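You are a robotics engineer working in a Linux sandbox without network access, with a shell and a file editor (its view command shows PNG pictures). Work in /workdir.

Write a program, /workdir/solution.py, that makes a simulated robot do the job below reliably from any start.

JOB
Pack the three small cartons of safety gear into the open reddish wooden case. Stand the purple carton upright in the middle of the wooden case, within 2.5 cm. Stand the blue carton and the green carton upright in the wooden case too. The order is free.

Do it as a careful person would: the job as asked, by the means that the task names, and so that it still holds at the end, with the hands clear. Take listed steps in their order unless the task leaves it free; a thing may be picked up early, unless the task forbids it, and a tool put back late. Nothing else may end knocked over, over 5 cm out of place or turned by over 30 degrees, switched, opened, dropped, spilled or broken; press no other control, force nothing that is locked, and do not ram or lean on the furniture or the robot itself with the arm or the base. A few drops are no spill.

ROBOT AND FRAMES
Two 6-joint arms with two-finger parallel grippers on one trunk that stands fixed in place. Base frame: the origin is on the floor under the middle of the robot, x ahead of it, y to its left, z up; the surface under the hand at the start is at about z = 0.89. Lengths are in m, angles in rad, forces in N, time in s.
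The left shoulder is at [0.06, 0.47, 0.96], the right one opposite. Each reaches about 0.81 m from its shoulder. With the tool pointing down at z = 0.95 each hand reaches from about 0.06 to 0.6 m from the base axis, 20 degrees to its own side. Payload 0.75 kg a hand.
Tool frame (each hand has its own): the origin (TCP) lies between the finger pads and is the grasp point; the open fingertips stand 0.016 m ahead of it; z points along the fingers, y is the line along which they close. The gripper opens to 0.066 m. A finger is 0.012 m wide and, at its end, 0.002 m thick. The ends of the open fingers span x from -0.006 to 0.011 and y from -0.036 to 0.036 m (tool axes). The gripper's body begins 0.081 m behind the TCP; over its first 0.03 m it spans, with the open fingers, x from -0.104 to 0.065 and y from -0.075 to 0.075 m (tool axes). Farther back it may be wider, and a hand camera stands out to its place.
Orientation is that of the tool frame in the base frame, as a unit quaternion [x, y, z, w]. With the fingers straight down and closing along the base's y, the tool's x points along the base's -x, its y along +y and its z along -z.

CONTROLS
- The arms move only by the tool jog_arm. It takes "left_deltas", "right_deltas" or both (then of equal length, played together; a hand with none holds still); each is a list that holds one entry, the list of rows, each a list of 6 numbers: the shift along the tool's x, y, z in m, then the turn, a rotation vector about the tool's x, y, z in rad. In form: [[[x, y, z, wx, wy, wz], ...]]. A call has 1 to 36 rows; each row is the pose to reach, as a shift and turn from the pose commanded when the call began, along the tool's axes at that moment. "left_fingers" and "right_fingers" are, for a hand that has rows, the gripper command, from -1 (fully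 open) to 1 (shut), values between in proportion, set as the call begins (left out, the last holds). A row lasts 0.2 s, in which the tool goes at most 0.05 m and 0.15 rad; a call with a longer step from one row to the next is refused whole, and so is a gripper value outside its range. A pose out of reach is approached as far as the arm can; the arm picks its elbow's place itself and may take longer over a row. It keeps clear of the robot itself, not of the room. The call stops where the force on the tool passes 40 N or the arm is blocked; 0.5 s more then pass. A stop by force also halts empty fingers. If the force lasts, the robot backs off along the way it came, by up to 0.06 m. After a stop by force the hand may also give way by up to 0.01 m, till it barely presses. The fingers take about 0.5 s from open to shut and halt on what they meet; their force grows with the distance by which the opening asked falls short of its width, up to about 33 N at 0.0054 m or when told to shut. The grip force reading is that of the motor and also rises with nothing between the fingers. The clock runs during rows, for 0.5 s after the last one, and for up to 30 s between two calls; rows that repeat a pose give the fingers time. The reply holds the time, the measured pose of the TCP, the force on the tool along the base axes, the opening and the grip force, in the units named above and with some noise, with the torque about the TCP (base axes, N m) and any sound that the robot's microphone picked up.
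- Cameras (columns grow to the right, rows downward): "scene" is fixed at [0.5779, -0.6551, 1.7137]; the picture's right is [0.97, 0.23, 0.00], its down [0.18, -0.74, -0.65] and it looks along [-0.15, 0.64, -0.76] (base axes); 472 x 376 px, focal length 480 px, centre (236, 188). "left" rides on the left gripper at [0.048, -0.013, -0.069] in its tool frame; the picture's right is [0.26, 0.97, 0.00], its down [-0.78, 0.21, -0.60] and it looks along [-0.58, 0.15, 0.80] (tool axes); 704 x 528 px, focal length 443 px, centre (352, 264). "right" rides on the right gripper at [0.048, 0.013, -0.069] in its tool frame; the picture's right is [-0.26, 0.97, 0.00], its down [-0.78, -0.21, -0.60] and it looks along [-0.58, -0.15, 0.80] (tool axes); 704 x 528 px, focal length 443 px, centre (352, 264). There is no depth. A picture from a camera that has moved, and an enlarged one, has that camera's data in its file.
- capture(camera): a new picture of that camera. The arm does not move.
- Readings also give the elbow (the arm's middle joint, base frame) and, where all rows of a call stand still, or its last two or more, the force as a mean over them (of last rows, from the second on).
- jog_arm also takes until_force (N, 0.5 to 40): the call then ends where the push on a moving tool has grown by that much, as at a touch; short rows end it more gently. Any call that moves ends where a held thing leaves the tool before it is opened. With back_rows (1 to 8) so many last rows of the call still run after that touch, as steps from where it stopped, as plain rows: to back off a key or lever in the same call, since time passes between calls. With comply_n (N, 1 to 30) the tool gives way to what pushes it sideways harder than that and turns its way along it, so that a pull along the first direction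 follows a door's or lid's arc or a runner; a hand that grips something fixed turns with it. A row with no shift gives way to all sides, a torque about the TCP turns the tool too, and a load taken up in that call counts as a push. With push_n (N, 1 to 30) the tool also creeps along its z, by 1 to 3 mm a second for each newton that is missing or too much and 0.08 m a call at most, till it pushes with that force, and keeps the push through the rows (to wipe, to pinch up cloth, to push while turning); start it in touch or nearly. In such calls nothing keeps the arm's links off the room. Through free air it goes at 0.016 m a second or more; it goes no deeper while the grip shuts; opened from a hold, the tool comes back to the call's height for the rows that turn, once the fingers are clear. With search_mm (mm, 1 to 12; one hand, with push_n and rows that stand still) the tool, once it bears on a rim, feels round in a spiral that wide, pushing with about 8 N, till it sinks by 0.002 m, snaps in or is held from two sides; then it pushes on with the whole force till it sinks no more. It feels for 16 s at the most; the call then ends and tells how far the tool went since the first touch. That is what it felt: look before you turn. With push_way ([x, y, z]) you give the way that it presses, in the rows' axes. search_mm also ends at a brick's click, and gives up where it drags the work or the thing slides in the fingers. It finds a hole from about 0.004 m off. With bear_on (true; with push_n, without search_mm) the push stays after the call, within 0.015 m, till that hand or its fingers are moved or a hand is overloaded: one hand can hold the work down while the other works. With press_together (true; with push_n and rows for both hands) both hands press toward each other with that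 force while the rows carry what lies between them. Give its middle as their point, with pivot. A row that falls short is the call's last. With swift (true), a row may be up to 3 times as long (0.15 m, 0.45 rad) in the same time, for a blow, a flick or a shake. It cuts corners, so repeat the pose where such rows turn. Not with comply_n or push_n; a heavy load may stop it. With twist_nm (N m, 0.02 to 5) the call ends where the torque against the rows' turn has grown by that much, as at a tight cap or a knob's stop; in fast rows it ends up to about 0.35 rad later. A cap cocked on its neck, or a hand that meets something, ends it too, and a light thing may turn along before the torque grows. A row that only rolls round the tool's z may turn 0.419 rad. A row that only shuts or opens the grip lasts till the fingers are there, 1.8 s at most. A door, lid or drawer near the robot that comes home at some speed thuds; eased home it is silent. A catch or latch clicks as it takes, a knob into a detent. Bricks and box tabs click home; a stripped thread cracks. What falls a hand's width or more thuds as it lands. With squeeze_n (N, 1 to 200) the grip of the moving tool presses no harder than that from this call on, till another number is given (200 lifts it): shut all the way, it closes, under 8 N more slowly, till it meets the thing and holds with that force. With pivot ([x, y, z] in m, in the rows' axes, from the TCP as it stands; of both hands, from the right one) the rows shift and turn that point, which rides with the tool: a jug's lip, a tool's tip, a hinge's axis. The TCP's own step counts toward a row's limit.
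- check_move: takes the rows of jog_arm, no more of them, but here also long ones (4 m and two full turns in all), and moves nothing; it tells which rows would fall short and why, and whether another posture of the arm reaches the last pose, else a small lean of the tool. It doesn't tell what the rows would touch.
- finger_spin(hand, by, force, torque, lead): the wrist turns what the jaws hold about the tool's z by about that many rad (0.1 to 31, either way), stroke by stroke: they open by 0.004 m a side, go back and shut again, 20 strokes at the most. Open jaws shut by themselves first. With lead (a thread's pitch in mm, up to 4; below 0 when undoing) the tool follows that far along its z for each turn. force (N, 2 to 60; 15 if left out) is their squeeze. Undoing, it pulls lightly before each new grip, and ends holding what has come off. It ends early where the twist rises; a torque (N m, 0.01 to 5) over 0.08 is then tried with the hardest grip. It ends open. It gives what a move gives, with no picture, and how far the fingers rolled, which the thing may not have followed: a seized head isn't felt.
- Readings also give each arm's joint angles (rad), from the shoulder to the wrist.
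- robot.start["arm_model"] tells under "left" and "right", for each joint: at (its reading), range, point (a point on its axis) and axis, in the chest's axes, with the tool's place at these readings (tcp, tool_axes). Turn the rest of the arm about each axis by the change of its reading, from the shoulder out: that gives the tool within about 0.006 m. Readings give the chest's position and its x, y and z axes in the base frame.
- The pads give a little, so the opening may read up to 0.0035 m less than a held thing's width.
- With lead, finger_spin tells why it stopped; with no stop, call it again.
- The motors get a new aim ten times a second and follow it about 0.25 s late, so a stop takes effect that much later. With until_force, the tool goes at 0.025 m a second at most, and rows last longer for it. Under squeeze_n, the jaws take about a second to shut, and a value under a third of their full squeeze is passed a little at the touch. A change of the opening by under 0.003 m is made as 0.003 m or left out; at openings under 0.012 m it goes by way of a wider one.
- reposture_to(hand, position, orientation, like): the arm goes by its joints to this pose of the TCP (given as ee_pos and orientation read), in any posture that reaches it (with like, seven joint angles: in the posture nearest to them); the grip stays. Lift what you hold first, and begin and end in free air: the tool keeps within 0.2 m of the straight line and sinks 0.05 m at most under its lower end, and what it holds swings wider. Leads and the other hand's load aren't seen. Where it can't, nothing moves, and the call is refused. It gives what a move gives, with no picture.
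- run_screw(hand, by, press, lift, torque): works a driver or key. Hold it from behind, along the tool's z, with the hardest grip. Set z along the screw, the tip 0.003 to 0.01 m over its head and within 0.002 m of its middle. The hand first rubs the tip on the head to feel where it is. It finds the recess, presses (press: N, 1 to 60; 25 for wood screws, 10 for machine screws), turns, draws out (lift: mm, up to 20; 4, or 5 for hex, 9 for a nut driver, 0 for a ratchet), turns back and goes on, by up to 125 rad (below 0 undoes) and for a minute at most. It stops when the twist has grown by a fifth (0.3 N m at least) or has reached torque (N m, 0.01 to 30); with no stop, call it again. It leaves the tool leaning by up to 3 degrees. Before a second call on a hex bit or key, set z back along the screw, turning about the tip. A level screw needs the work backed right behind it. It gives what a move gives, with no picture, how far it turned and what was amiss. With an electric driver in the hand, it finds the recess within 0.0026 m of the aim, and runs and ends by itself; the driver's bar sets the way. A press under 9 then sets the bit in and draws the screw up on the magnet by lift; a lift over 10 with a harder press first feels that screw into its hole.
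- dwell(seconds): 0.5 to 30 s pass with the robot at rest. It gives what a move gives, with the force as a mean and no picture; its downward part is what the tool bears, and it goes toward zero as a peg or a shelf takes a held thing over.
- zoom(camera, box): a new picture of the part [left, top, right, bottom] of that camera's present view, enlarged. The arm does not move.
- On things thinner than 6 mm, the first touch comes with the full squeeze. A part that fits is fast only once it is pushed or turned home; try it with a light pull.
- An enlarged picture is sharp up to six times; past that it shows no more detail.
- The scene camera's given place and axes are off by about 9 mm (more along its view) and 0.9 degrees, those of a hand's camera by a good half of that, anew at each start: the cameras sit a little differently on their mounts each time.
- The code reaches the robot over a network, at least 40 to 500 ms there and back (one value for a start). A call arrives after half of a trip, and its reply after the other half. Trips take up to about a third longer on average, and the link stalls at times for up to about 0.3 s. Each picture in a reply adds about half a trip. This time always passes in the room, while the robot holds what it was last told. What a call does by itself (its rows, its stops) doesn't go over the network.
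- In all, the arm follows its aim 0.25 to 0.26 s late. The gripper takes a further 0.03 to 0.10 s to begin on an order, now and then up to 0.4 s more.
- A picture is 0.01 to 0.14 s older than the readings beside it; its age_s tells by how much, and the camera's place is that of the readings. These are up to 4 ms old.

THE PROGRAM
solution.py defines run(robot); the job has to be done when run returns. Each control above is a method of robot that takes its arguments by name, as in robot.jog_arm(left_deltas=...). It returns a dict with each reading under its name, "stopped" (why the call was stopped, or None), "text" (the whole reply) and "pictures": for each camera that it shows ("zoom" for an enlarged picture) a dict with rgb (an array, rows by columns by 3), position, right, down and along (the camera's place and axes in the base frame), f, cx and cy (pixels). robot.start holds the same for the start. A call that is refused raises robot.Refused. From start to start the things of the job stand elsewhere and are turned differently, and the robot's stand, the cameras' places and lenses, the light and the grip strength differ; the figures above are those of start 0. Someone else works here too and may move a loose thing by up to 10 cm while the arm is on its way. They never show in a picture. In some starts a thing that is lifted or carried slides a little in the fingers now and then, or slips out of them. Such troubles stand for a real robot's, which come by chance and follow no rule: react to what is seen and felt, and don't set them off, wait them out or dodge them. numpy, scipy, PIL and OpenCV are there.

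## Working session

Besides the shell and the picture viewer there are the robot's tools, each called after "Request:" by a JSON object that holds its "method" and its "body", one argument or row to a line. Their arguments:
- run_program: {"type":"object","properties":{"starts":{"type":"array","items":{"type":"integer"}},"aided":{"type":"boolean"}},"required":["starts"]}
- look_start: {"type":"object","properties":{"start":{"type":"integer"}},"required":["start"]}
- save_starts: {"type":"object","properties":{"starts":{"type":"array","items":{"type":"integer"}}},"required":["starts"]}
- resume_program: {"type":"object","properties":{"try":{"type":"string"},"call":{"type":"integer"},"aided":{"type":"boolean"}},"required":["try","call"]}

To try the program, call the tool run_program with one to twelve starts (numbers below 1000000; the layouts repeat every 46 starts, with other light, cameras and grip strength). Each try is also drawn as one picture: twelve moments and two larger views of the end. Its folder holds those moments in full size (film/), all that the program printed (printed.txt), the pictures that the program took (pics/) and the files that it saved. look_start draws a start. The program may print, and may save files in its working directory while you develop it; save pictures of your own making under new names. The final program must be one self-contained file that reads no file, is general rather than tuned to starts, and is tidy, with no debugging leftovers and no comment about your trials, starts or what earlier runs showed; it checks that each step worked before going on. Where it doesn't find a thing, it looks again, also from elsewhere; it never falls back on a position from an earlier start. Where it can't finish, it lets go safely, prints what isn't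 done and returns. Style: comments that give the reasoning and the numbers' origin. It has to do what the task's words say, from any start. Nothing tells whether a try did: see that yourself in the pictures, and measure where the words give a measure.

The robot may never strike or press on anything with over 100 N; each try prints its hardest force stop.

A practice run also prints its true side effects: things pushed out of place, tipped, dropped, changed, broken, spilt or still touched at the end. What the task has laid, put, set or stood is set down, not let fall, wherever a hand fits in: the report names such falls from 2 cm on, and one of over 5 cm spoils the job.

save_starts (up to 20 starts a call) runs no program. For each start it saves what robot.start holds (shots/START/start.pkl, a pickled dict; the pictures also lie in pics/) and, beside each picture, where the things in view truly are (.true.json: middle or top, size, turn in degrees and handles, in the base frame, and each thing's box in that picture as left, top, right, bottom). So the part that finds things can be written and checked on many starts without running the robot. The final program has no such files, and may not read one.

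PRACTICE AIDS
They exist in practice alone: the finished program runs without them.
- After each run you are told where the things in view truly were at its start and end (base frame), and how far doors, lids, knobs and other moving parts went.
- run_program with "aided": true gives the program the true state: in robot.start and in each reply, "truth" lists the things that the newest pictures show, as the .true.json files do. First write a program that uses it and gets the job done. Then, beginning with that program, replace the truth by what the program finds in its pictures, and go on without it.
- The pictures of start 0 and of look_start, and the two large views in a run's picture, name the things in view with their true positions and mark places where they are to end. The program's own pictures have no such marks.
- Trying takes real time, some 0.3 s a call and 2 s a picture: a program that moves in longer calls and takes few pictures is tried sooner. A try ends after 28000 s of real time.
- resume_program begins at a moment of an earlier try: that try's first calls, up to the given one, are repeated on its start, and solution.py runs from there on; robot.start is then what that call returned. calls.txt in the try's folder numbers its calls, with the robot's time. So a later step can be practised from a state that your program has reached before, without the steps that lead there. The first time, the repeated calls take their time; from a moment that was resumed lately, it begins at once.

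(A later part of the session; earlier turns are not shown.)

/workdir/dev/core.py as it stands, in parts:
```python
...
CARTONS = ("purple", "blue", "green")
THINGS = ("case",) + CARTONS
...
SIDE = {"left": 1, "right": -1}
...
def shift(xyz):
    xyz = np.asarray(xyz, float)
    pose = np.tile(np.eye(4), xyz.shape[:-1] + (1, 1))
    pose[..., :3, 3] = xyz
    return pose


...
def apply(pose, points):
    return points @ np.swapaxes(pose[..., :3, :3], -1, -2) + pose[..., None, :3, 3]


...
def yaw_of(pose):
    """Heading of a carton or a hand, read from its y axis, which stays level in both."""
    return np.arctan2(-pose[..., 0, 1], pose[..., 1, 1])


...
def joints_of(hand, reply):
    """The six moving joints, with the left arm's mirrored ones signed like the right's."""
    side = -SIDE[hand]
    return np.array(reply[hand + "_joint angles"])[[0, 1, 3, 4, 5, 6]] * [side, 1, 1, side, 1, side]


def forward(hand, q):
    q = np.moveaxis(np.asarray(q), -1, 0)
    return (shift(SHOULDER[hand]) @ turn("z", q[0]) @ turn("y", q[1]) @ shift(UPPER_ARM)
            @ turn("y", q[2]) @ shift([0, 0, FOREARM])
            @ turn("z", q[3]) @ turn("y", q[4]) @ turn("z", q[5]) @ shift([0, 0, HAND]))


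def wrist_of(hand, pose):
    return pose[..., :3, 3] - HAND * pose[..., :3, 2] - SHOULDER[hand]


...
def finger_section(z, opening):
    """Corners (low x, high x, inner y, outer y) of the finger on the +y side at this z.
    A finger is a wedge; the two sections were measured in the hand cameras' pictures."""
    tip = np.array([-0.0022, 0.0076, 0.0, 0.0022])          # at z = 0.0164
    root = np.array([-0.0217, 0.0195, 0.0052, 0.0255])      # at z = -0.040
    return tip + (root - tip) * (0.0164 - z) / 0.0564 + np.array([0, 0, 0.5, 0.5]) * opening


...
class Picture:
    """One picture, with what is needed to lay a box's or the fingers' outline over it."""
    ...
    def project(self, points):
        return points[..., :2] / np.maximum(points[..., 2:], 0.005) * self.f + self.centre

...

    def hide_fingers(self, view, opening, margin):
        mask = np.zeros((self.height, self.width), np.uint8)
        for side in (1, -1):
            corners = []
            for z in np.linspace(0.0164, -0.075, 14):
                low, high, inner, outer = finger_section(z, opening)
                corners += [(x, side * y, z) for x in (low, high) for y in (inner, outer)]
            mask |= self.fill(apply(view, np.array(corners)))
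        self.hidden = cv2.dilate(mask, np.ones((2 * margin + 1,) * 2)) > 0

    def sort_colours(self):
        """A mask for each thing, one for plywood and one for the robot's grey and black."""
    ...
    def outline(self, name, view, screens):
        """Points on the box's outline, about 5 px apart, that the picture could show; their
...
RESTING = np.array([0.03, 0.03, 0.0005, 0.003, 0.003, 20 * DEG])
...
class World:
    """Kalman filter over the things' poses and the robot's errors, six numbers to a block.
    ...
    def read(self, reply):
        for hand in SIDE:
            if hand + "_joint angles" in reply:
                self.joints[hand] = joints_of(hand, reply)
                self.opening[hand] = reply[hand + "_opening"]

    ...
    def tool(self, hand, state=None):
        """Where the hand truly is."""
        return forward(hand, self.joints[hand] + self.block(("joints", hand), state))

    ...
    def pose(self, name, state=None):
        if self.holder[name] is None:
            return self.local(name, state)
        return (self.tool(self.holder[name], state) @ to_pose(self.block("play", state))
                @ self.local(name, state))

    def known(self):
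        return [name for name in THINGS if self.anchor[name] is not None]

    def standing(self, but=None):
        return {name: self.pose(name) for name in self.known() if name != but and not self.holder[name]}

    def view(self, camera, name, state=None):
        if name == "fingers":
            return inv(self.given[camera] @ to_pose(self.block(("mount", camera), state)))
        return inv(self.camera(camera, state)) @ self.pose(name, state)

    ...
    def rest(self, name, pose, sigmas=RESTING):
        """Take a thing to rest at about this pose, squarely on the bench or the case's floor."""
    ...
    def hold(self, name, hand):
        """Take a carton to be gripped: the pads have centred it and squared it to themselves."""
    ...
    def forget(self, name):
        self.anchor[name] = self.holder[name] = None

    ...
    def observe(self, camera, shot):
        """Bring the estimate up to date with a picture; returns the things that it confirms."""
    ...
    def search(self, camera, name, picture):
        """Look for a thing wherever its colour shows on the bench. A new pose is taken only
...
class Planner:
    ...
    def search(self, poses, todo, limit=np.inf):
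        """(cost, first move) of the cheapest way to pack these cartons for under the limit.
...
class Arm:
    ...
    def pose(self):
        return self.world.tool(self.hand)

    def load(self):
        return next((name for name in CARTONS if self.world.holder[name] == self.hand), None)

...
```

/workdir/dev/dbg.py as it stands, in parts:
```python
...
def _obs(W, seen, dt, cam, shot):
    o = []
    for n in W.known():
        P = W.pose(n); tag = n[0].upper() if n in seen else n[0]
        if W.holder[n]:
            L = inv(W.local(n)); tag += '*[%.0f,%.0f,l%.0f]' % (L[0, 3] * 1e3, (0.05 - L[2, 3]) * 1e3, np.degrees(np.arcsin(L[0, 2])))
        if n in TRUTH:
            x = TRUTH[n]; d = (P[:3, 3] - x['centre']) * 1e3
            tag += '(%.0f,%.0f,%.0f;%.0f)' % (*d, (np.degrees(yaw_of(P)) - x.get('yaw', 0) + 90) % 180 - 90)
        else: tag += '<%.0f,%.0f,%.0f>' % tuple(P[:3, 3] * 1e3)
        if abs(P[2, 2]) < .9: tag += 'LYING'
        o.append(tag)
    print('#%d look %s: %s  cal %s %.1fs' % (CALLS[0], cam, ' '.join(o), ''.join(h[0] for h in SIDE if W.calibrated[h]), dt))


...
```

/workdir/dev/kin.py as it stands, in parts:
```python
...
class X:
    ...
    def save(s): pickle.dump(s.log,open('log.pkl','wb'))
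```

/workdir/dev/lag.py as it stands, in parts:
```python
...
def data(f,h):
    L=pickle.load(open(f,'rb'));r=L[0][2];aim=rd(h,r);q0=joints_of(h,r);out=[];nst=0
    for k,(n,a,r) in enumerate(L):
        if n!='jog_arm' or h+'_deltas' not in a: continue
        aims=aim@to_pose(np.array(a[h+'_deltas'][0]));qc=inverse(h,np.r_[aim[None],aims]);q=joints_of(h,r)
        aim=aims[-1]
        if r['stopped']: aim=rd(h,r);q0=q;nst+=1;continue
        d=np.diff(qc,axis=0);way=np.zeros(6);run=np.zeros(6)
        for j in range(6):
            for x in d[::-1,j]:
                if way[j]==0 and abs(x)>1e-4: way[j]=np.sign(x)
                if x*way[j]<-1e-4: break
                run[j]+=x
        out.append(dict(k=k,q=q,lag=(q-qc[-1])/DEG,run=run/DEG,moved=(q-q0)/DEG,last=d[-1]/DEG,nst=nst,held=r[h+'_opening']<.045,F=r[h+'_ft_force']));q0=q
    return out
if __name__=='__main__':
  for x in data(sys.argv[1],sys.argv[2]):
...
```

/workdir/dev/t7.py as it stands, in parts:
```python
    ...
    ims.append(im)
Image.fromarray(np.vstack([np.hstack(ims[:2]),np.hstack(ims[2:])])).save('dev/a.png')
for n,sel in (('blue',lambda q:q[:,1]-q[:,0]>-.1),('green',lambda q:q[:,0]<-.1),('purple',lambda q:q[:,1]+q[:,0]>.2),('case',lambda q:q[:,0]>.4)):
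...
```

Request:
{"method": "run_program", "body": {
  "starts": [0,5,26],
  "aided": true
}}

```text
start 0: the program ran to its end; ended at 246 s after 248 calls; force stops 0; side effects: box lens wipes broken; box lens wipes is still touched; picture: runs/008_start0/film.png
truly, at the start (base frame, m): box of mask filters middle [0.468, -0.217, 0.94], turned 90.0 degrees; cherry box top [0.673, -0.096, 0.9], turned 133.0 degrees; box of nitrile gloves middle [0.359, -0.194, 0.94], turned -100.0 degrees; box of lens wipes middle [0.445, -0.003, 0.94], turned 68.0 degrees; cherry box middle [0.673, -0.096, 0.925], turned 133.0 degrees
truly, at the end (base frame, m): box of mask filters middle [0.468, -0.217, 0.94], turned 90.0 degrees; cherry box top [0.673, -0.096, 0.9], turned 133.0 degrees; box of nitrile gloves middle [0.365, -0.195, 0.94], turned -102.0 degrees; box of lens wipes middle [0.45, 0.027, 0.94], turned 65.0 degrees; cherry box middle [0.673, -0.096, 0.925], turned 133.0 degrees; hex bolt middle [0.447, 0.698, 0.898], turned 40.0 degrees; sanding blank middle [0.64, 0.432, 0.905], turned 70.0 degrees
.   0.9 -0.8] 0.5deg F[17 19  4] open 66.0 q4 54
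#220   r t219 n18 to [446  31 960] miss [ 2.5 -1.2  2.2] 0.5deg F[2 2 7] open 66.0 q4 41
#221 look right: c(-0,6,-0;0) p(1,5,0;0) b(-0,4,-0;1) G(-1,4,0;0)  cal lr 0.1s
#222   r t222 fingers 0 -> 38.7 force 12.0
#223   r t223 n8 to [447  31 991] miss [-1.9  0.7 -3.6] 0.6deg F[ 0  1 -9] open 40.1 q4 45
#224 look right: C(-0,6,-0;0) p(1,5,0;0) b(-0,4,-0;1) G*[0,26,l39](-0,4,16;0)  cal lr 0.1s
#225   r t225 n12 to [ 445   32 1038] miss [ 0.  -0.8 -1.1] 0.3deg F[  1   1 -10] open 38.7 q4 53
#226 look right: C(-0,6,-0;0) p(1,5,0;0) b(-0,4,-0;1) G*[3,10,l35](-1,5,-0;1)  cal lr 0.1s
RESULT green 14 0.02 slide -18 -18 tilt 5 12.1
#227   r t226 n1 to [ 448   33 1037] miss [-1.6  1.9  0.3] 0.3deg F[-18 -21 -11] open 38.7 q4 62
#228   r t227 n9 to [ 448   33 1000] miss [ 1.5 -0.6  1.2] 0.3deg F[19 22  3] open 38.7 q4 54
#229 look right: c(-0,6,-0;0) p(1,5,0;0) b(-0,4,-0;1) G*[3,10,l35](-2,5,0;2)  cal lr 0.1s
#230   r t229 n4 to [448  33 988] miss [-0.8  0.5 -0.4] 0.1deg F[3 3 6] open 38.7 q4 52
#231   r t230 n4 to [448  33 975] miss [-0.   1.7  4.9] 0.6deg F[ 5  6 10] open 38.7 q4 50 TOUCH
#232   r t231 fingers 66 -> 65.7 force 0.0
#233   r t233 n15 to [ 448   35 1043] miss [0.8 0.3 0.2] 0.1deg F[-18 -22  -9] open 65.7 q4 64
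#234   r t234 n60 to [ 412  -43 1070] miss [ 0.4 -0.3  2.7] 0.8deg F[18 21  8] open 65.7 q4 86
#235 look right: c(-0,6,-0;0) p(1,5,0;0) b(-0,4,-0;1) G(-2,3,-0;1)  cal lr 0.2s
#236 look scene: C(-0,6,-0;0) P(1,5,0;0) B(-0,4,-0;1) G(-1,4,0;1)  cal lr 0.1s
#237   r t236 n60 to [ 412  -38 1070] miss [ 0.2 -2.2  0.1] 0.5deg F[-17 -22 -13] open 65.7 q4 98
#238   r t237 fingers 66 -> 65.7 force 0.1
#239 look right: c(-0,6,-0;0) p(1,5,0;0) b(-0,4,-0;1) G(-1,4,0;1)  cal lr 0.1s
#240 look scene: C(-0,6,-0;0) P(1,5,0;0) B(-0,4,-0;1) G(-1,4,0;1)  cal lr 0.1s
#241   r t239 n60 to [ 447   32 1042] miss [-1.9  2.1 -1.2] 0.8deg F[18 23  8] open 65.7 q4 55
#242 look right: C(-0,6,-0;0) p(1,5,0;0) b(-0,4,-0;1) G(-1,4,0;0)  cal lr 0.1s
#243 look scene: C(-0,6,-0;0) P(1,5,0;0) B(-0,4,-0;1) G(-1,4,0;0)  cal lr 0.1s
#244   r t240 fingers 66 -> 65.7 force 0.1
#245   r t241 n1 to [ 447   32 1042] miss [-0.3  0.5  1. ] 0.5deg F[18 23  5] open 65.7 q4 53
#246   r t244 n18 to [447  32 960] miss [ 2.  -0.2  0.7] 0.3deg F[3 2 7] open 65.7 q4 40
#247 look right: c(-0,6,-0;0) p(1,5,0;0) b(-0,4,-0;1) G(-1,4,-0;0)  cal lr 0.1s
#248   r t246 fingers 0 -> 33.9 force 29.0
RESULT green 200 0.02 the fingers did not get the green carton

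start 5: the program ran to its end; ended at 386 s after 331 calls; force stops 0; side effects: box lens wipes broken; picture: runs/008_start5/film.png
truly, at the start (base frame, m): box of mask filters middle [0.297, 0.061, 0.94], turned 90.0 degrees; cherry box top [0.599, -0.155, 0.9], turned 170.0 degrees; box of nitrile gloves middle [0.339, -0.115, 0.94], turned 111.0 degrees; box of lens wipes middle [0.481, 0.072, 0.94], turned -162.0 degrees; cherry box middle [0.599, -0.155, 0.925], turned 170.0 degrees
truly, at the end (base frame, m): box of mask filters middle [0.301, 0.059, 0.94], turned 93.0 degrees; cherry box top [0.599, -0.155, 0.9], turned 170.0 degrees; box of nitrile gloves middle [0.342, -0.114, 0.94], turned 109.0 degrees; box of lens wipes middle [0.478, 0.064, 0.94], turned -162.0 degrees; cherry box middle [0.599, -0.155, 0.925], turned 170.0 degrees
truly, parts that move: tailstock crank turns from 0 (shut) to 1440 (open) degrees: 0 at the start, 0 to 0 on the way, 0 at the end
s [ 1.1 -0.8 -6.7] 0.9deg F[ -6  13 -10] open 65.7 q4 105
#303 look left: C(7,-0,-1;0) p(5,-2,0;0) b(7,-3,0;-0) G(7,-1,-0;-0)  cal lr 0.1s
#304 look scene: C(7,-0,-1;0) P(5,-2,0;0) B(7,-3,0;-0) G(7,-1,-0;-0)  cal lr 0.1s
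#305   l t358 n60 to [ 407   70 1070] miss [-1.9  1.4 13.7] 1.1deg F[-1  1 -8] open 65.7 q4 108
#306   l t360 fingers 66 -> 65.7 force 0.1
#307 look left: c(7,-0,-1;0) p(5,-2,0;0) b(7,-3,0;-0) G(7,-1,0;0)  cal lr 0.1s
#308 look scene: C(7,-0,-1;0) P(5,-2,0;0) B(7,-3,0;-0) G(7,-1,0;0)  cal lr 0.1s
#309   l t362 n60 to [ 488   70 1042] miss [0.2 0.1 1.4] 0.7deg F[ 2 -5  7] open 65.7 q4 87
#310 look left: C(7,-0,-1;0) p(5,-2,0;0) b(7,-3,0;-0) G(7,-1,0;0)  cal lr 0.1s
#311 look scene: C(7,-0,-1;0) P(5,-2,0;0) B(7,-3,0;-0) G(6,-1,0;0)  cal lr 0.1s
#312   l t364 fingers 66 -> 65.7 force 0.2
#313   l t365 n1 to [ 487   70 1044] miss [ 1.2  0.  -0.6] 0.4deg F[ 5 -7  6] open 65.7 q4 86
#314   l t368 n18 to [487  70 960] miss [-0.3 -2.   1.7] 0.2deg F[ 2 -4  6] open 65.7 q4 75
#315 look left: C(7,-0,-1;0) p(5,-2,0;0) b(7,-3,0;-0) G(6,-1,0;0)  cal lr 0.1s
#316   l t370 fingers 0 -> 34.7 force 33.3
#317   l t371 n8 to [487  68 991] miss [ 0.1  0.3 -0.6] 0.6deg F[ 1  0 -9] open 34.4 q4 79
#318 look left: C(7,-0,-1;0) p(5,-2,0;0) b(7,-3,0;-0) G*[-6,31,l40](11,2,2;-0)  cal lr 0.2s
#319   l t373 n12 to [ 487   68 1040] miss [ 0.3  0.3 -1.9] 0.3deg F[-15  26  -9] open 34.4 q4 87
#320 look left: C(7,-0,-1;0) p(5,-2,0;0) b(7,-3,0;-0) G*[-6,31,l40](11,2,3;0)  cal lr 0.1s
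RESULT green 200 0.02 slide 1 -1 tilt 1 32.9
#321   l t374 n1 to [ 482   65 1039] miss [1.2 0.6 6.5] 0.3deg F[-1  4 -8] open 34.4 q4 88
#322   l t375 n1 to [ 482   65 1039] miss [-0.7 -1.9 -1.3] 0.4deg F[ 18 -29   6] open 34.4 q4 87
#323   l t377 n13 to [482  65 979] miss [-0.9  1.6  1.8] 0.3deg F[ 2 -4  5] open 34.4 q4 77
#324 look left: C(7,-0,-1;0) p(5,-2,0;0) b(7,-3,0;-0) G*[-6,31,l40](11,2,4;-0)  cal lr 0.1s
#325   l t379 n4 to [482  65 967] miss [ 0.2 -0.1 -0.6] 0.2deg F[ 1 -3  6] open 34.4 q4 76
#326   l t380 n4 to [482  65 954] miss [ 1.5 -2.   6.6] 1.1deg F[ 2 -8 12] open 34.4 q4 75 TOUCH
#327   l t382 fingers 66 -> 65.4 force 0.1
#328   l t384 n19 to [ 483   63 1042] miss [ 1.7 -0.9 -1.8] 0.5deg F[-15  26  -8] open 65.4 q4 88
#329   l t386 n60 to [ 395   50 1070] miss [ 0.8 -0.   3.7] 0.6deg F[  9 -15   1] open 65.4 q4 105
#330 look left: C(8,-0,-1;0) p(5,-2,0;0) b(7,-3,0;-0) G(7,-1,-0;2)  cal lr 0.1s
#331 look scene: C(8,-0,-1;0) P(5,-2,0;0) B(7,-3,0;-0) G(7,-1,-0;-6)  cal lr 0.3s

start 26: the program ran to its end; ended at 356 s after 319 calls; force stops 0; side effects: none; picture: runs/008_start26/film.png
truly, at the start (base frame, m): box of mask filters middle [0.288, 0.039, 0.94], turned 90.0 degrees; cherry box top [0.613, 0.066, 0.9], turned 5.0 degrees; box of nitrile gloves middle [0.405, -0.189, 0.94], turned -78.0 degrees; box of lens wipes middle [0.306, 0.275, 0.94], turned -150.0 degrees; cherry box middle [0.613, 0.066, 0.925], turned 5.0 degrees
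truly, at the end (base frame, m): box of mask filters middle [0.292, 0.039, 0.94], turned 90.0 degrees; cherry box top [0.613, 0.066, 0.9], turned 5.0 degrees; box of nitrile gloves middle [0.408, -0.188, 0.94], turned -81.0 degrees; box of lens wipes middle [0.309, 0.27, 0.94], turned -151.0 degrees; wrench middle [0.389, -0.68, 0.893], turned 20.0 degrees; cherry box middle [0.613, 0.066, 0.925], turned 5.0 degrees
 TOUCH
#290   l t328 fingers 66 -> 65.8 force 0.1
#291   l t329 n18 to [ 308  277 1043] miss [-0.3  0.4 -3.1] 0.3deg F[ 1 -1 -8] open 65.8 q4 78
#292   l t331 n60 to [ 227  231 1070] miss [2.1 3.  0.1] 0.6deg F[-3 11 -9] open 65.8 q4 90
#293 look left: c(-2,0,-1;-1) p(-3,1,0;0) b(-3,0,0;-0) G(-1,2,-0;-0)  cal lr 0.1s
#294 look scene: C(-2,0,-1;-1) P(-3,1,0;0) B(-3,0,0;-0) G(-2,2,0;-0)  cal lr 0.1s
#295   l t332 n60 to [ 248  243 1070] miss [-1.5 -1.6 -0.1] 0.4deg F[ 0 -1 -7] open 65.8 q4 88
#296   l t334 fingers 66 -> 65.8 force 0.1
#297 look left: c(-2,0,-1;-1) p(-3,1,0;0) b(-3,0,0;-0) G(-2,2,-0;-0)  cal lr 0.1s
#298 look scene: C(-2,0,-1;-1) P(-3,1,0;0) B(-3,0,0;-0) G(-2,2,0;-0)  cal lr 0.1s
#299   l t336 n60 to [ 308  277 1042] miss [ 0.7 -1.2  1.5] 0.9deg F[ 0 -1  6] open 65.8 q4 79
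#300 look left: C(-2,0,-1;-1) p(-3,1,0;0) b(-3,0,0;-0) G(-2,2,-0;-0)  cal lr 0.1s
#301 look scene: C(-2,0,-1;-1) P(-3,1,0;0) B(-3,0,0;-0) G(-2,2,-0;-0)  cal lr 0.1s
#302   l t338 fingers 66 -> 65.8 force 0.1
#303   l t340 n18 to [308 277 960] miss [-0.1 -0.6  0.9] 0.4deg F[ 1 -1  8] open 65.8 q4 67
#304 look left: c(-2,0,-1;-1) p(-3,1,0;0) b(-3,0,0;-0) G(-3,2,-0;-0)  cal lr 0.1s
#305   l t342 fingers 0 -> 35.0 force 25.5
#306   l t343 n8 to [308 276 991] miss [-0.2  0.9 -3.7] 0.8deg F[  2   1 -10] open 35.0 q4 71
#307 look left: c(-2,0,-1;-1) p(-3,1,0;0) b(-3,0,0;-0) G*[-5,31,l40](1,5,1;-0)  cal lr 0.1s
#308   l t345 n12 to [ 308  277 1037] miss [-0.7  1.   0.6] 0.1deg F[  2   1 -10] open 35.0 q4 79
#309 look left: C(-2,0,-1;-1) p(-3,1,0;0) b(-3,0,0;-0) G*[-5,31,l40](2,5,2;0)  cal lr 0.1s
RESULT green 200 0.02 slide 1 0 tilt 1 25.4
#310   l t346 n1 to [ 304  273 1038] miss [-0.2  0.9  1. ] 0.4deg F[-5 12 -6] open 35.0 q4 79
#311   l t348 n13 to [304 273 979] miss [ 0.8 -2.1  1.4] 0.3deg F[ 0 -1  6] open 35.0 q4 70
#312 look left: c(-2,0,-1;-1) p(-3,1,0;0) b(-3,0,0;-0) G*[-5,31,l40](1,6,1;-1)  cal lr 0.2s
#313   l t350 n4 to [304 273 967] miss [-0.3 -0.2  0.4] 0.1deg F[ 0 -2  6] open 35.0 q4 68
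#314   l t351 n4 to [304 273 954] miss [ 2.2 -1.   6.5] 0.9deg F[-4 -3 20] open 35.0 q4 67 TOUCH
#315   l t353 fingers 66 -> 66.0 force 0.2
#316   l t354 n18 to [ 306  272 1043] miss [ 1.   1.2 -2.7] 0.4deg F[ 1 -1 -9] open 66.0 q4 78
#317   l t356 n60 to [ 230  230 1070] miss [1.  0.8 0.5] 0.6deg F[ 1  0 -9] open 66.0 q4 90
#318 look left: c(-2,1,-1;-1) p(-3,1,0;0) b(-3,0,0;-0) G(1,2,-0;0)  cal lr 0.1s
#319 look scene: C(-2,1,-1;-1) P(-3,1,0;0) B(-3,0,0;-0) G(-2,2,-0;2)  cal lr 0.3s
```

```bash
cd /workdir; for s in 0 5 26; do echo == $s; grep -E "RESULT|fingers 0 |STOPPED" runs/008_start$s/printed.txt | cut -c1-120; done
```

```text
== 0
RESULT purple 10 0.02 a thing is gone from its place
RESULT purple 10 0.008 a thing is gone from its place
RESULT purple 14 0.02 a thing is gone from its place
RESULT purple 16 0.02 a thing is gone from its place
#57   r t56 fingers 0 -> 38.9 force 9.6
RESULT blue 10 0.02 slide 1 1 tilt 0 9.6
#82   r t81 fingers 0 -> 38.9 force 9.4
RESULT blue 10 0.008 slide 0 -45 tilt 8 9.2
#112   r t112 fingers 0 -> 38.7 force 11.8
RESULT blue 14 0.02 slide -23 -45 tilt 9 11.5
#140   r t136 fingers 0 -> 38.2 force 21.5
RESULT blue 23 0.02 slide 0 -0 tilt 1 21.3
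#167   r t165 fingers 0 -> 38.9 force 9.7
RESULT green 10 0.02 slide 1 -71 tilt 10 0.0
   STOPPED t: 169.2 | left_ee_pos: [0.2837, 0.3844, 1.1444] | left_orientation: [0.445, 0.847, -0.124, 0.262] | left_ft_
RESULT green 10 0.02 the right arm was stopped: stopped in row 1 (right hand): the held thing left the tool; the command
#190   r t191 fingers 0 -> 38.9 force 9.2
RESULT green 10 0.008 slide 1 0 tilt 0 8.5
#222   r t222 fingers 0 -> 38.7 force 12.0
RESULT green 14 0.02 slide -18 -18 tilt 5 12.1
#248   r t246 fingers 0 -> 33.9 force 29.0
RESULT green 200 0.02 the fingers did not get the green carton
== 5
#20   l t28 fingers 0 -> 38.7 force 9.1
RESULT purple 10 0.02 slide 1 -5 tilt 3 9.1
#49   l t60 fingers 0 -> 38.7 force 9.2
RESULT purple 10 0.008 slide 1 -46 tilt 3 9.2
#78   l t95 fingers 0 -> 38.7 force 11.7
RESULT purple 14 0.02 slide 0 1 tilt 1 11.9
#102   l t123 fingers 0 -> 38.4 force 14.7
RESULT purple 16 0.02 slide 0 -0 tilt 0 15.5
#130   r t157 fingers 0 -> 39.1 force 9.2
RESULT blue 10 0.02 slide 3 1 tilt 1 8.9
#156   r t186 fingers 0 -> 39.1 force 9.1
RESULT blue 10 0.008 slide -0 0 tilt 0 10.0
#183   r t217 fingers 0 -> 38.7 force 11.6
RESULT blue 14 0.02 slide 1 -0 tilt 0 11.8
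#209   r t245 fingers 0 -> 38.1 force 21.1
RESULT blue 23 0.02 slide 1 0 tilt 0 21.3
#240   l t283 fingers 0 -> 38.7 force 8.5
RESULT green 10 0.02 slide 1 -1 tilt 1 9.1
#265   l t312 fingers 0 -> 38.7 force 9.3
RESULT green 10 0.008 slide 0 -0 tilt 0 9.6
#291   l t342 fingers 0 -> 38.7 force 11.7
RESULT green 14 0.02 slide 0 0 tilt 1 12.1
#316   l t370 fingers 0 -> 34.7 force 33.3
RESULT green 200 0.02 slide 1 -1 tilt 1 32.9
== 26
#20   r t28 fingers 0 -> 39.0 force 8.3
RESULT purple 10 0.02 slide 1 -1 tilt 0 8.6
#47   l t60 fingers 0 -> 39.0 force 8.3
RESULT purple 10 0.008 slide 1 1 tilt 0 8.7
#73   l t89 fingers 0 -> 38.8 force 12.3
RESULT purple 14 0.02 slide 0 0 tilt 1 12.3
#97   l t115 fingers 0 -> 38.4 force 16.5
RESULT purple 16 0.02 slide 1 2 tilt 0 16.6
#123   r t146 fingers 0 -> 39.0 force 8.5
RESULT blue 10 0.02 slide -0 0 tilt 1 8.4
#149   r t174 fingers 0 -> 39.0 force 8.2
RESULT blue 10 0.008 slide 0 1 tilt 1 7.8
#175   r t202 fingers 0 -> 38.8 force 12.1
RESULT blue 14 0.02 slide 1 1 tilt 1 12.3
#200   r t228 fingers 0 -> 38.0 force 19.9
RESULT blue 23 0.02 slide 0 0 tilt 1 19.7
#228   l t260 fingers 0 -> 39.0 force 7.9
RESULT green 10 0.02 slide -1 1 tilt 1 8.0
#254   l t288 fingers 0 -> 39.0 force 8.3
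RESULT green 10 0.008 slide 1 0 tilt 1 8.5
#280   l t317 fingers 0 -> 38.8 force 11.7
RESULT green 14 0.02 slide 0 -0 tilt 1 11.9
#305   l t342 fingers 0 -> 35.0 force 25.5
RESULT green 200 0.02 slide 1 0 tilt 1 25.4
```

```bash
cd /workdir; head -48 runs/008_start0/printed.txt | cut -c1-150
cat > dev/replay.py <<'E'
"""replay.py run k1,k2..: feed a logged run's pictures to the present World; draw overlays at these calls"""
import sys,pickle,time;sys.path.insert(0,'dev')
import core
from core import *
from PIL import Image
NAMES = {'box of mask filters': 'purple', 'box of nitrile gloves': 'blue', 'box of lens wipes': 'green', 'cherry box': 'case'}
def tru(r): return {NAMES[x['name']]:x for x in r.get('truth') or [] if x['name'] in NAMES and 'centre' in x}
def overlay(W,cam,shot,before=None):
    p=Picture(shot)
    if cam!='scene': p.hide_fingers(W.view(cam,'fingers'),W.opening[cam],5)
    p.sort_colours();im=np.zeros_like(p.rgb);im[p.wood]=(200,180,120);im[p.grey]=(70,70,70)
    for n,col in dict(case=(200,60,20),purple=(170,0,220),blue=(0,90,255),green=(0,220,0)).items(): im[p.masks[n]]=col
    out=[]
    for I in (np.clip(p.rgb*1.2,0,255),im):
        k=600/I.shape[1];I=cv2.resize(I.astype(np.uint8),None,fx=k,fy=k)
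        for views,c in ((before or {},(255,255,0)),({n:W.view(cam,n) for n in W.known()},(0,255,255))):
            for n,v in views.items():
                P,_,_=p.outline(n,v,[])
                for u in p.project(apply(v,P)): cv2.circle(I,tuple(int(x) for x in (u+.5)*k),1,c,-1)
        out.append(cv2.copyMakeBorder(I[:480],0,max(0,480-I.shape[0]),0,0,cv2.BORDER_CONSTANT))
    return np.vstack(out)
def line(W,seen,T):
    o=[];worst=0
    for n in THINGS:
        if n not in W.known(): o.append(n[0]+'?');continue
        P=W.pose(n);tag=(n[0].upper() if n in seen else n[0])+('*' if W.holder[n] else '')
        if n in T:
            d=(P[:3,3]-T[n]['centre'])*1e3;y=(np.degrees(yaw_of(P))-T[n].get('yaw',0)+90)%180-90;tag+='(%.0f,%.0f,%.0f;%.0f)'%(*d,y)
        if abs(P[2,2])<.9: tag+='LYING'
        o.append(tag)
    return ' '.join(o)
def replay(run,show=(),quiet=False,each=None):
    L=pickle.load(open(f'runs/{run}/log.pkl','rb'));W=World(L[0][2]);ims=[]
    for k,(n,a,r) in enumerate(L):
        if k and n not in ('capture','zoom'):
            W.read(r)
            for h in SIDE:
                held=[x for x in CARTONS if W.holder[x]==h];f=a.get(h+'_fingers')
                ok=-.007<W.opening[h]-.04<.003
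                if f==1 and ok and not held and W.standing():
                    x=min((x for x in W.standing() if x!='case'),key=lambda x:norm((W.pose(x)-W.tool(h))[:3,3]));W.hold(x,h)
                elif held and not ok:
                    if f is not None and W.pose(held[0])[2,3]<.96: W.rest(held[0],W.pose(held[0]),RESTING*[.15,.15,1,1,1,.15])
                    else: W.forget(held[0]);W.fallen.add(held[0])
            continue
        for c in (('scene','left','right') if k==0 else r['pictures']):
            cam='scene' if c=='zoom' else c;shot=r['pictures'][c];before={x:W.view(cam,x) for x in W.known()}
            seen=W.observe(cam,shot)
            if not quiet: print(f'#{k} {cam}:',line(W,seen,tru(r)),flush=True)
            if each: each(k,cam,W,seen,tru(r),before)
            if k in show: ims.append(overlay(W,cam,shot,before))
        if show and k>=max(show): break
    if ims: Image.fromarray(np.hstack(ims)).save('dev/a.png')
if __name__=='__main__': replay(sys.argv[1],[int(x) for x in sys.argv[2].split(',')] if len(sys.argv)>2 else ())
E
python dev/replay.py 007_start0 69,126,129 | tail -3; cp dev/a.png dev/b.png
```

```text
#0 look scene: C(-13,9,-0;0) P(-18,9,0;5) B(-19,7,0;-0) G(-20,14,0;0)  cal  0.8s
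#0 look left: C(-2,-6,-0;-0) p(-6,-6,0;5) b(-6,-9,0;-0) G(-6,-6,0;0)  cal l 0.2s
#0 look right: C(-1,0,-1;-0) P(-3,-1,0;2) B(-3,-2,-0;1) g(-4,-1,0;0)  cal lr 0.2s
#2   l t5 n60 to [ 280  380 1150] miss [ 2.1  0.7 -5.2] 1.0deg F[ 9 -2  6] open 66.0 q4 83
#3   l t6 fingers 66 -> 66.0 force 0.0
#5   r t10 n60 to [ 280 -380 1150] miss [ 3.8  0.1 -4.9] 1.2deg F[10  2  6] open 66.0 q4 83
#6   r t11 fingers 66 -> 66.0 force 0.1
#7 look left: C<672,-96,925> P(-2,-1,0;2) b(-3,-2,-0;0) G(-3,-2,0;0)  cal lr 0.1s
#8 look right: C<675,-92,925> P(2,3,0;1) B(1,2,-0;0) G(-0,1,0;1)  cal lr 0.2s
#9 look scene: C<674,-88,925> P(2,3,0;1) B(1,2,-0;0) G(-1,2,0;1)  cal lr 0.2s
#10   r t14 n60 to [ 471 -283 1070] miss [-1.3 -5.4 -2.4] 1.3deg F[-17  -6  -9] open 66.0 q4 92
#11   r t15 fingers 66 -> 66.0 force 0.1
#12 look right: C(-0,7,-0;1) P(1,3,0;1) B(1,2,-0;0) G(-1,2,0;1)  cal lr 0.2s
#13 look scene: C(-0,7,-0;1) P(1,3,0;1) B(1,2,-0;0)  cal lr 0.1s
RESULT purple 10 0.02 a thing is gone from its place
#14   r t17 n60 to [ 280 -380 1150] miss [-0.8  1.1  1.5] 1.1deg F[8 2 7] open 66.0 q4 84
#15   r t18 fingers 66 -> 66.0 force 0.0
#16 look left: C<673,-90,925> P(2,3,0;1) b(1,1,-0;0) G(-1,1,-0;2)  cal lr 0.4s
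#17 look right: C<673,-90,925> P(2,3,0;1) B(1,2,-0;0) G(-1,2,-0;1)  cal lr 0.2s
#18 look scene: C<673,-90,925> P(1,3,0;1) B(1,2,-0;0) G(-1,3,0;1)  cal lr 0.1s
#19   r t21 n60 to [ 470 -283 1070] miss [ 0.5 -3.3 -2. ] 1.0deg F[-17  -7  -9] open 66.0 q4 92
#20   r t22 fingers 66 -> 66.0 force 0.0
#21 look right: C(-0,6,-0;1) P(1,3,0;1) B(1,2,-0;0) G(-1,3,0;2)  cal lr 0.2s
#22 look scene: c(-0,6,-0;1) P(1,3,0;1) B(1,2,-0;0)  cal lr 0.2s
RESULT purple 10 0.008 a thing is gone from its place
#23   r t25 n60 to [ 280 -380 1150] miss [-0.8  2.9  1. ] 1.0deg F[8 3 8] open 66.0 q4 84
#24   r t26 fingers 66 -> 66.0 force 0.1
#25 look left: C<673,-90,925> P(1,3,0;1) b(1,2,-0;0) G(-1,1,-0;2)  cal lr 0.3s
#26 look right: C<673,-90,925> P(1,3,0;1) B(1,2,-0;0) G(-1,2,-0;0)  cal lr 0.2s
#27 look scene: C<673,-90,925> P(1,3,0;1) B(1,2,-0;0) G(-1,3,0;1)  cal lr 0.1s
#28   r t29 n60 to [ 470 -283 1070] miss [ 1.  -4.  -4.9] 1.1deg F[-17  -7 -10] open 66.0 q4 92
#29   r t30 fingers 66 -> 66.0 force 0.0
#30 look right: C(-0,6,-0;1) P(1,3,0;1) B(1,2,-0;0) G(-1,3,0;1)  cal lr 0.2s
#31 look scene: C(-0,6,-0;1) P(1,3,0;1) B(1,2,-0;0)  cal lr 0.1s
RESULT purple 14 0.02 a thing is gone from its place
#32   r t33 n60 to [ 280 -380 1150] miss [-1.3  0.1  3.1] 1.0deg F[9 2 8] open 66.0 q4 85
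#33   r t34 fingers 66 -> 66.0 force 0.1
#34 look left: C<673,-90,925> P(1,3,0;1) b(1,2,-0;0) G(-1,1,-0;2)  cal lr 0.3s
#35 look right: C<673,-90,925> P(1,4,0;1) B(1,3,-0;0) G(-1,2,-0;1)  cal lr 0.2s
#36 look scene: C<673,-90,925> P(1,4,0;1) B(1,3,-0;0) G(-1,3,0;1)  cal lr 0.1s
#37   r t37 n60 to [ 470 -282 1070] miss [-0.8  0.9 -4. ] 0.9deg F[-17  -6  -9] open 66.0 q4 92
#38   r t38 fingers 66 -> 66.0 force 0.0
#39 look right: C(-0,6,-0;1) P(1,4,0;1) B(1,2,-0;0) G(-1,3,0;2)  cal lr 0.2s
#40 look scene: C(-0,6,-0;1) P(1,4,0;1) B(1,2,-0;0)  cal lr 0.1s
RESULT purple 16 0.02 a thing is gone from its place
#41   r t40 n60 to [ 280 -380 1150] miss [ 0.2 -1.3  3.5] 1.1deg F[8 2 7] open 66.0 q4 86
#42   r t42 fingers 66 -> 66.0 force 0.0
#43 look left: C<673,-90,925> P(1,3,0;1) b(1,2,-0;0) G(-1,2,-0;2)  cal lr 0.3s
#125 right: c(1,5,0;-0) p(1,6,1;1) b(0,5,0;1) G(0,4,0;0)
#126 scene: C(1,5,0;-0) P(1,6,1;1) B(0,5,0;1) g(0,4,0;0)
#129 right: c(1,5,0;-0) p(1,6,1;1) b(0,5,0;1) G(0,4,0;0)
```

View /workdir/dev/b.png

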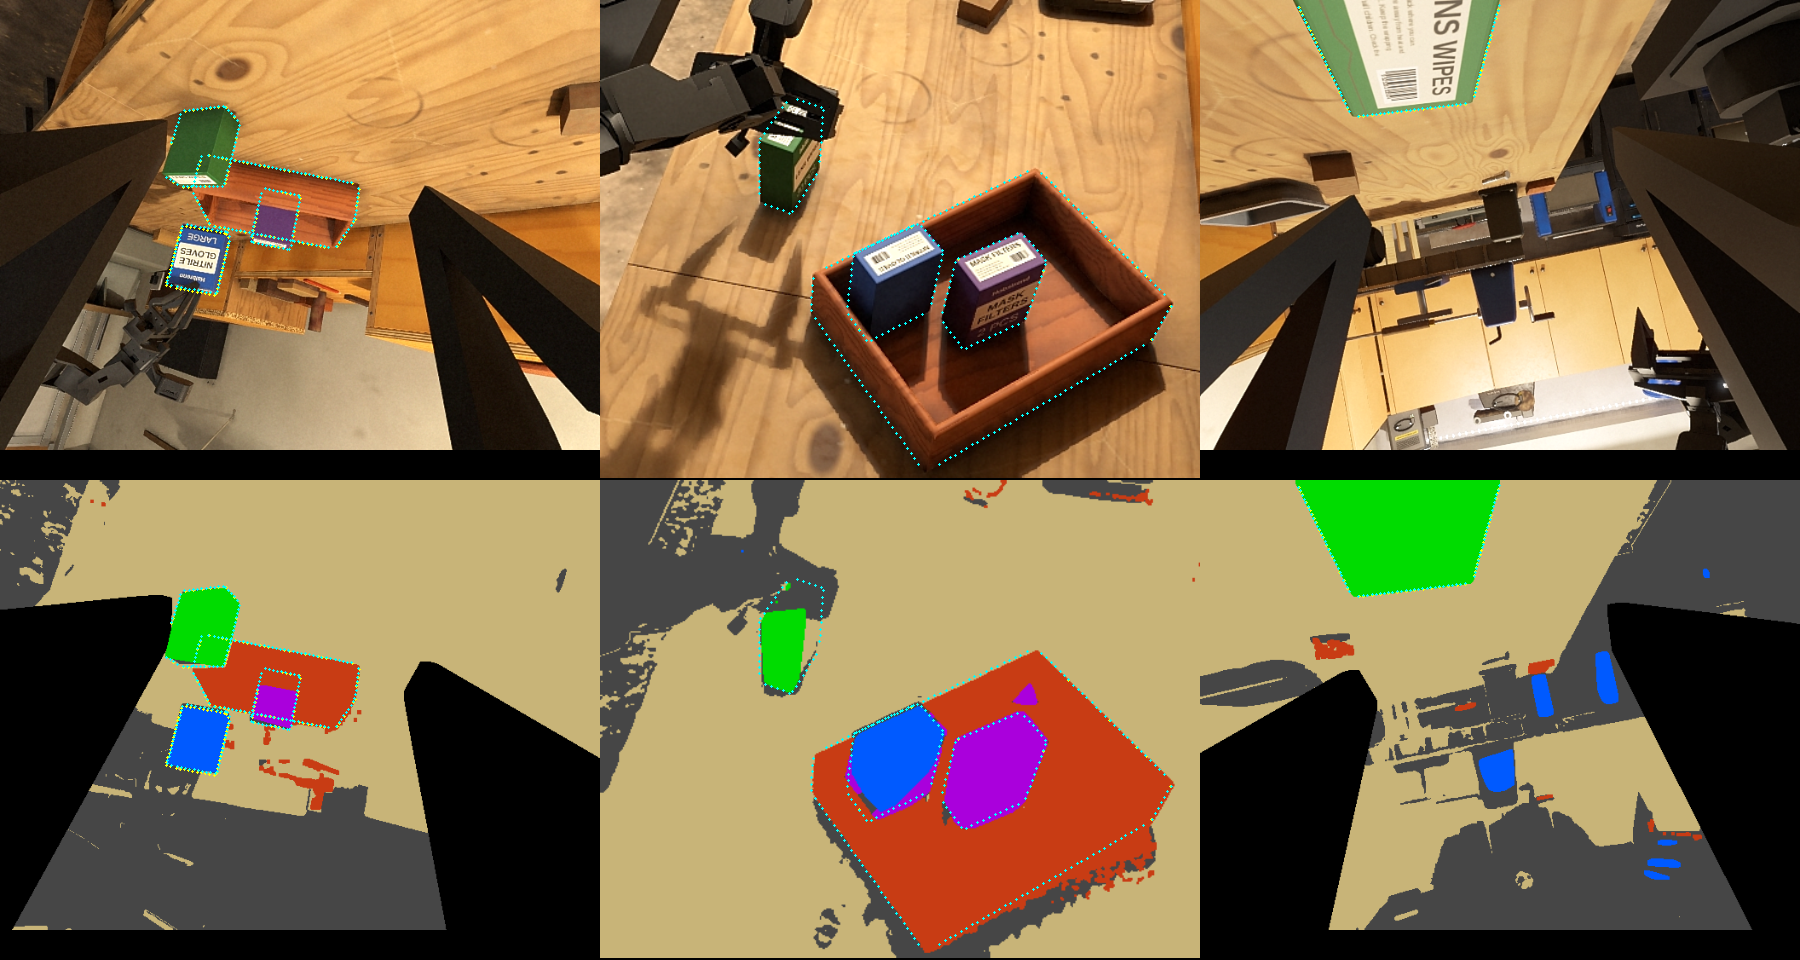

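```bash
cd /workdir; python - <<'E'
p='dev/lag.py';s=open(p).read()
s=s.replace("        if n!='jog_arm' or","        if n=='reposture_to' and a['hand']==h:\n            aim=shift(a['position']);aim[:3,:3]=Rotation.from_quat(a['orientation']).as_matrix();q0=joints_of(h,r);nst=0\n        if n!='jog_arm' or")
open(p,'w').write(s)
E
cat > dev/lag2.py <<'E'
import sys;sys.path.insert(0,'dev')
from lag import *
for run in sys.argv[1:]:
  for h in SIDE:
    D=[x for x in data(f'runs/{run}/log.pkl',h) if x['nst']==0 and forward(h,x['q'])[2,3]>.985]
    if len(D)<15: continue
    print(run,h,len(D))
    for j in range(6):
        A=[];b=[]
        for x in D:
            if abs(x['run'][j])<(3.5 if j==1 else 1.5) or x['moved'][j]*x['run'][j]<=0 or abs(x['moved'][j])<.4: continue
            P=forward(h,x['q']);out=norm(wrist_of(h,P)[:2]);w=-np.sign(x['run'][j])
            A.append([1,w]+([out-.4,w*(out-.4)] if j==1 else [])+[x['last'][j]]);b.append(x['lag'][j])
        A,b=np.array(A),np.array(b);c=np.linalg.lstsq(A,b,rcond=None)[0];print('   j',j,len(b),c,'res %.2f'%(b-A@c).std())
E
python dev/lag2.py 008_start0 008_start5 008_start26; for s in 0 5 26; do grep -E "miss" runs/008_start$s/printed.txt | grep -v TOUCH | python -c "
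import sys,re,numpy as np
v=np.array([[float(x) for x in re.search(r'miss \[(.*?)\]',l).group(1).split()] for l in sys.stdin]);print(len(v),v.mean(0).round(1),v.std(0).round(1),v.min(0),v.max(0))"; done
```

```text
008_start0 right 98
   j 0 25 [ 0.12  0.08 -0.1 ] res 0.25
   j 1 34 [ 1.    1.19  3.96  1.09 -0.01] res 0.27
   j 2 53 [ 0.42  0.51 -0.04] res 0.34
   j 3 51 [-0.2   0.12 -0.09] res 0.25
   j 4 49 [ 0.02  0.17 -0.06] res 0.27
   j 5 50 [ 0.05  0.29 -0.03] res 0.22
008_start5 left 82
   j 0 21 [-0.1   0.19 -0.  ] res 0.08
   j 1 26 [ 0.96  1.26  4.63 -0.08 -0.03] res 0.40
   j 2 53 [ 0.36  0.25 -0.15] res 0.51
   j 3 39 [-0.01 -0.05 -0.09] res 0.23
   j 4 52 [-0.04  0.17 -0.06] res 0.35
   j 5 51 [ 0.    0.26 -0.01] res 0.30
008_start5 right 40
   j 0 14 [ 0.03  0.15 -0.04] res 0.12
   j 1 10 [  0.33   1.78  44.7  -39.93   0.03] res 0.15
   j 2 23 [ 0.29  0.32 -0.09] res 0.47
   j 3 23 [-0.27  0.17 -0.04] res 0.14
   j 4 20 [0.11 0.42 0.02] res 0.25
   j 5 23 [0.05 0.3  0.01] res 0.25
008_start26 left 65
   j 0 20 [ 0.05  0.12 -0.07] res 0.10
   j 1 19 [ 1.36  0.97  4.83  1.83 -0.08] res 0.11
   j 2 37 [ 0.36  0.4  -0.08] res 0.15
   j 3 39 [-0.02 -0.29 -0.13] res 0.22
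   j 4 38 [-0.03  0.16 -0.06] res 0.16
   j 5 38 [ 0.07  0.02 -0.07] res 0.18
008_start26 right 46
   j 0 16 [ 0.04  0.16 -0.04] res 0.18
   j 1 15 [ 1.13  1.16  4.64  1.28 -0.04] res 0.15
   j 2 29 [ 0.48  0.33 -0.09] res 0.21
   j 3 28 [-0.26  0.06 -0.08] res 0.16
   j 4 27 [-0.07  0.08 -0.07] res 0.19
   j 5 29 [-0.08 -0.01 -0.06] res 0.16
96 [ 0.1 -0.1 -0.3] [1.3 1.6 3.9] [ -3.2  -5.4 -20. ] [ 4.1  5.3 18.2]
139 [ 0.  -0.  -0.1] [1.2 1.3 4.2] [ -3.3  -4.4 -20.3] [ 4.   4.  23.3]
129 [-0.   0.  -0.2] [1.  1.1 2.4] [-2.3 -3.3 -8. ] [2.7 3.3 4.6]
```

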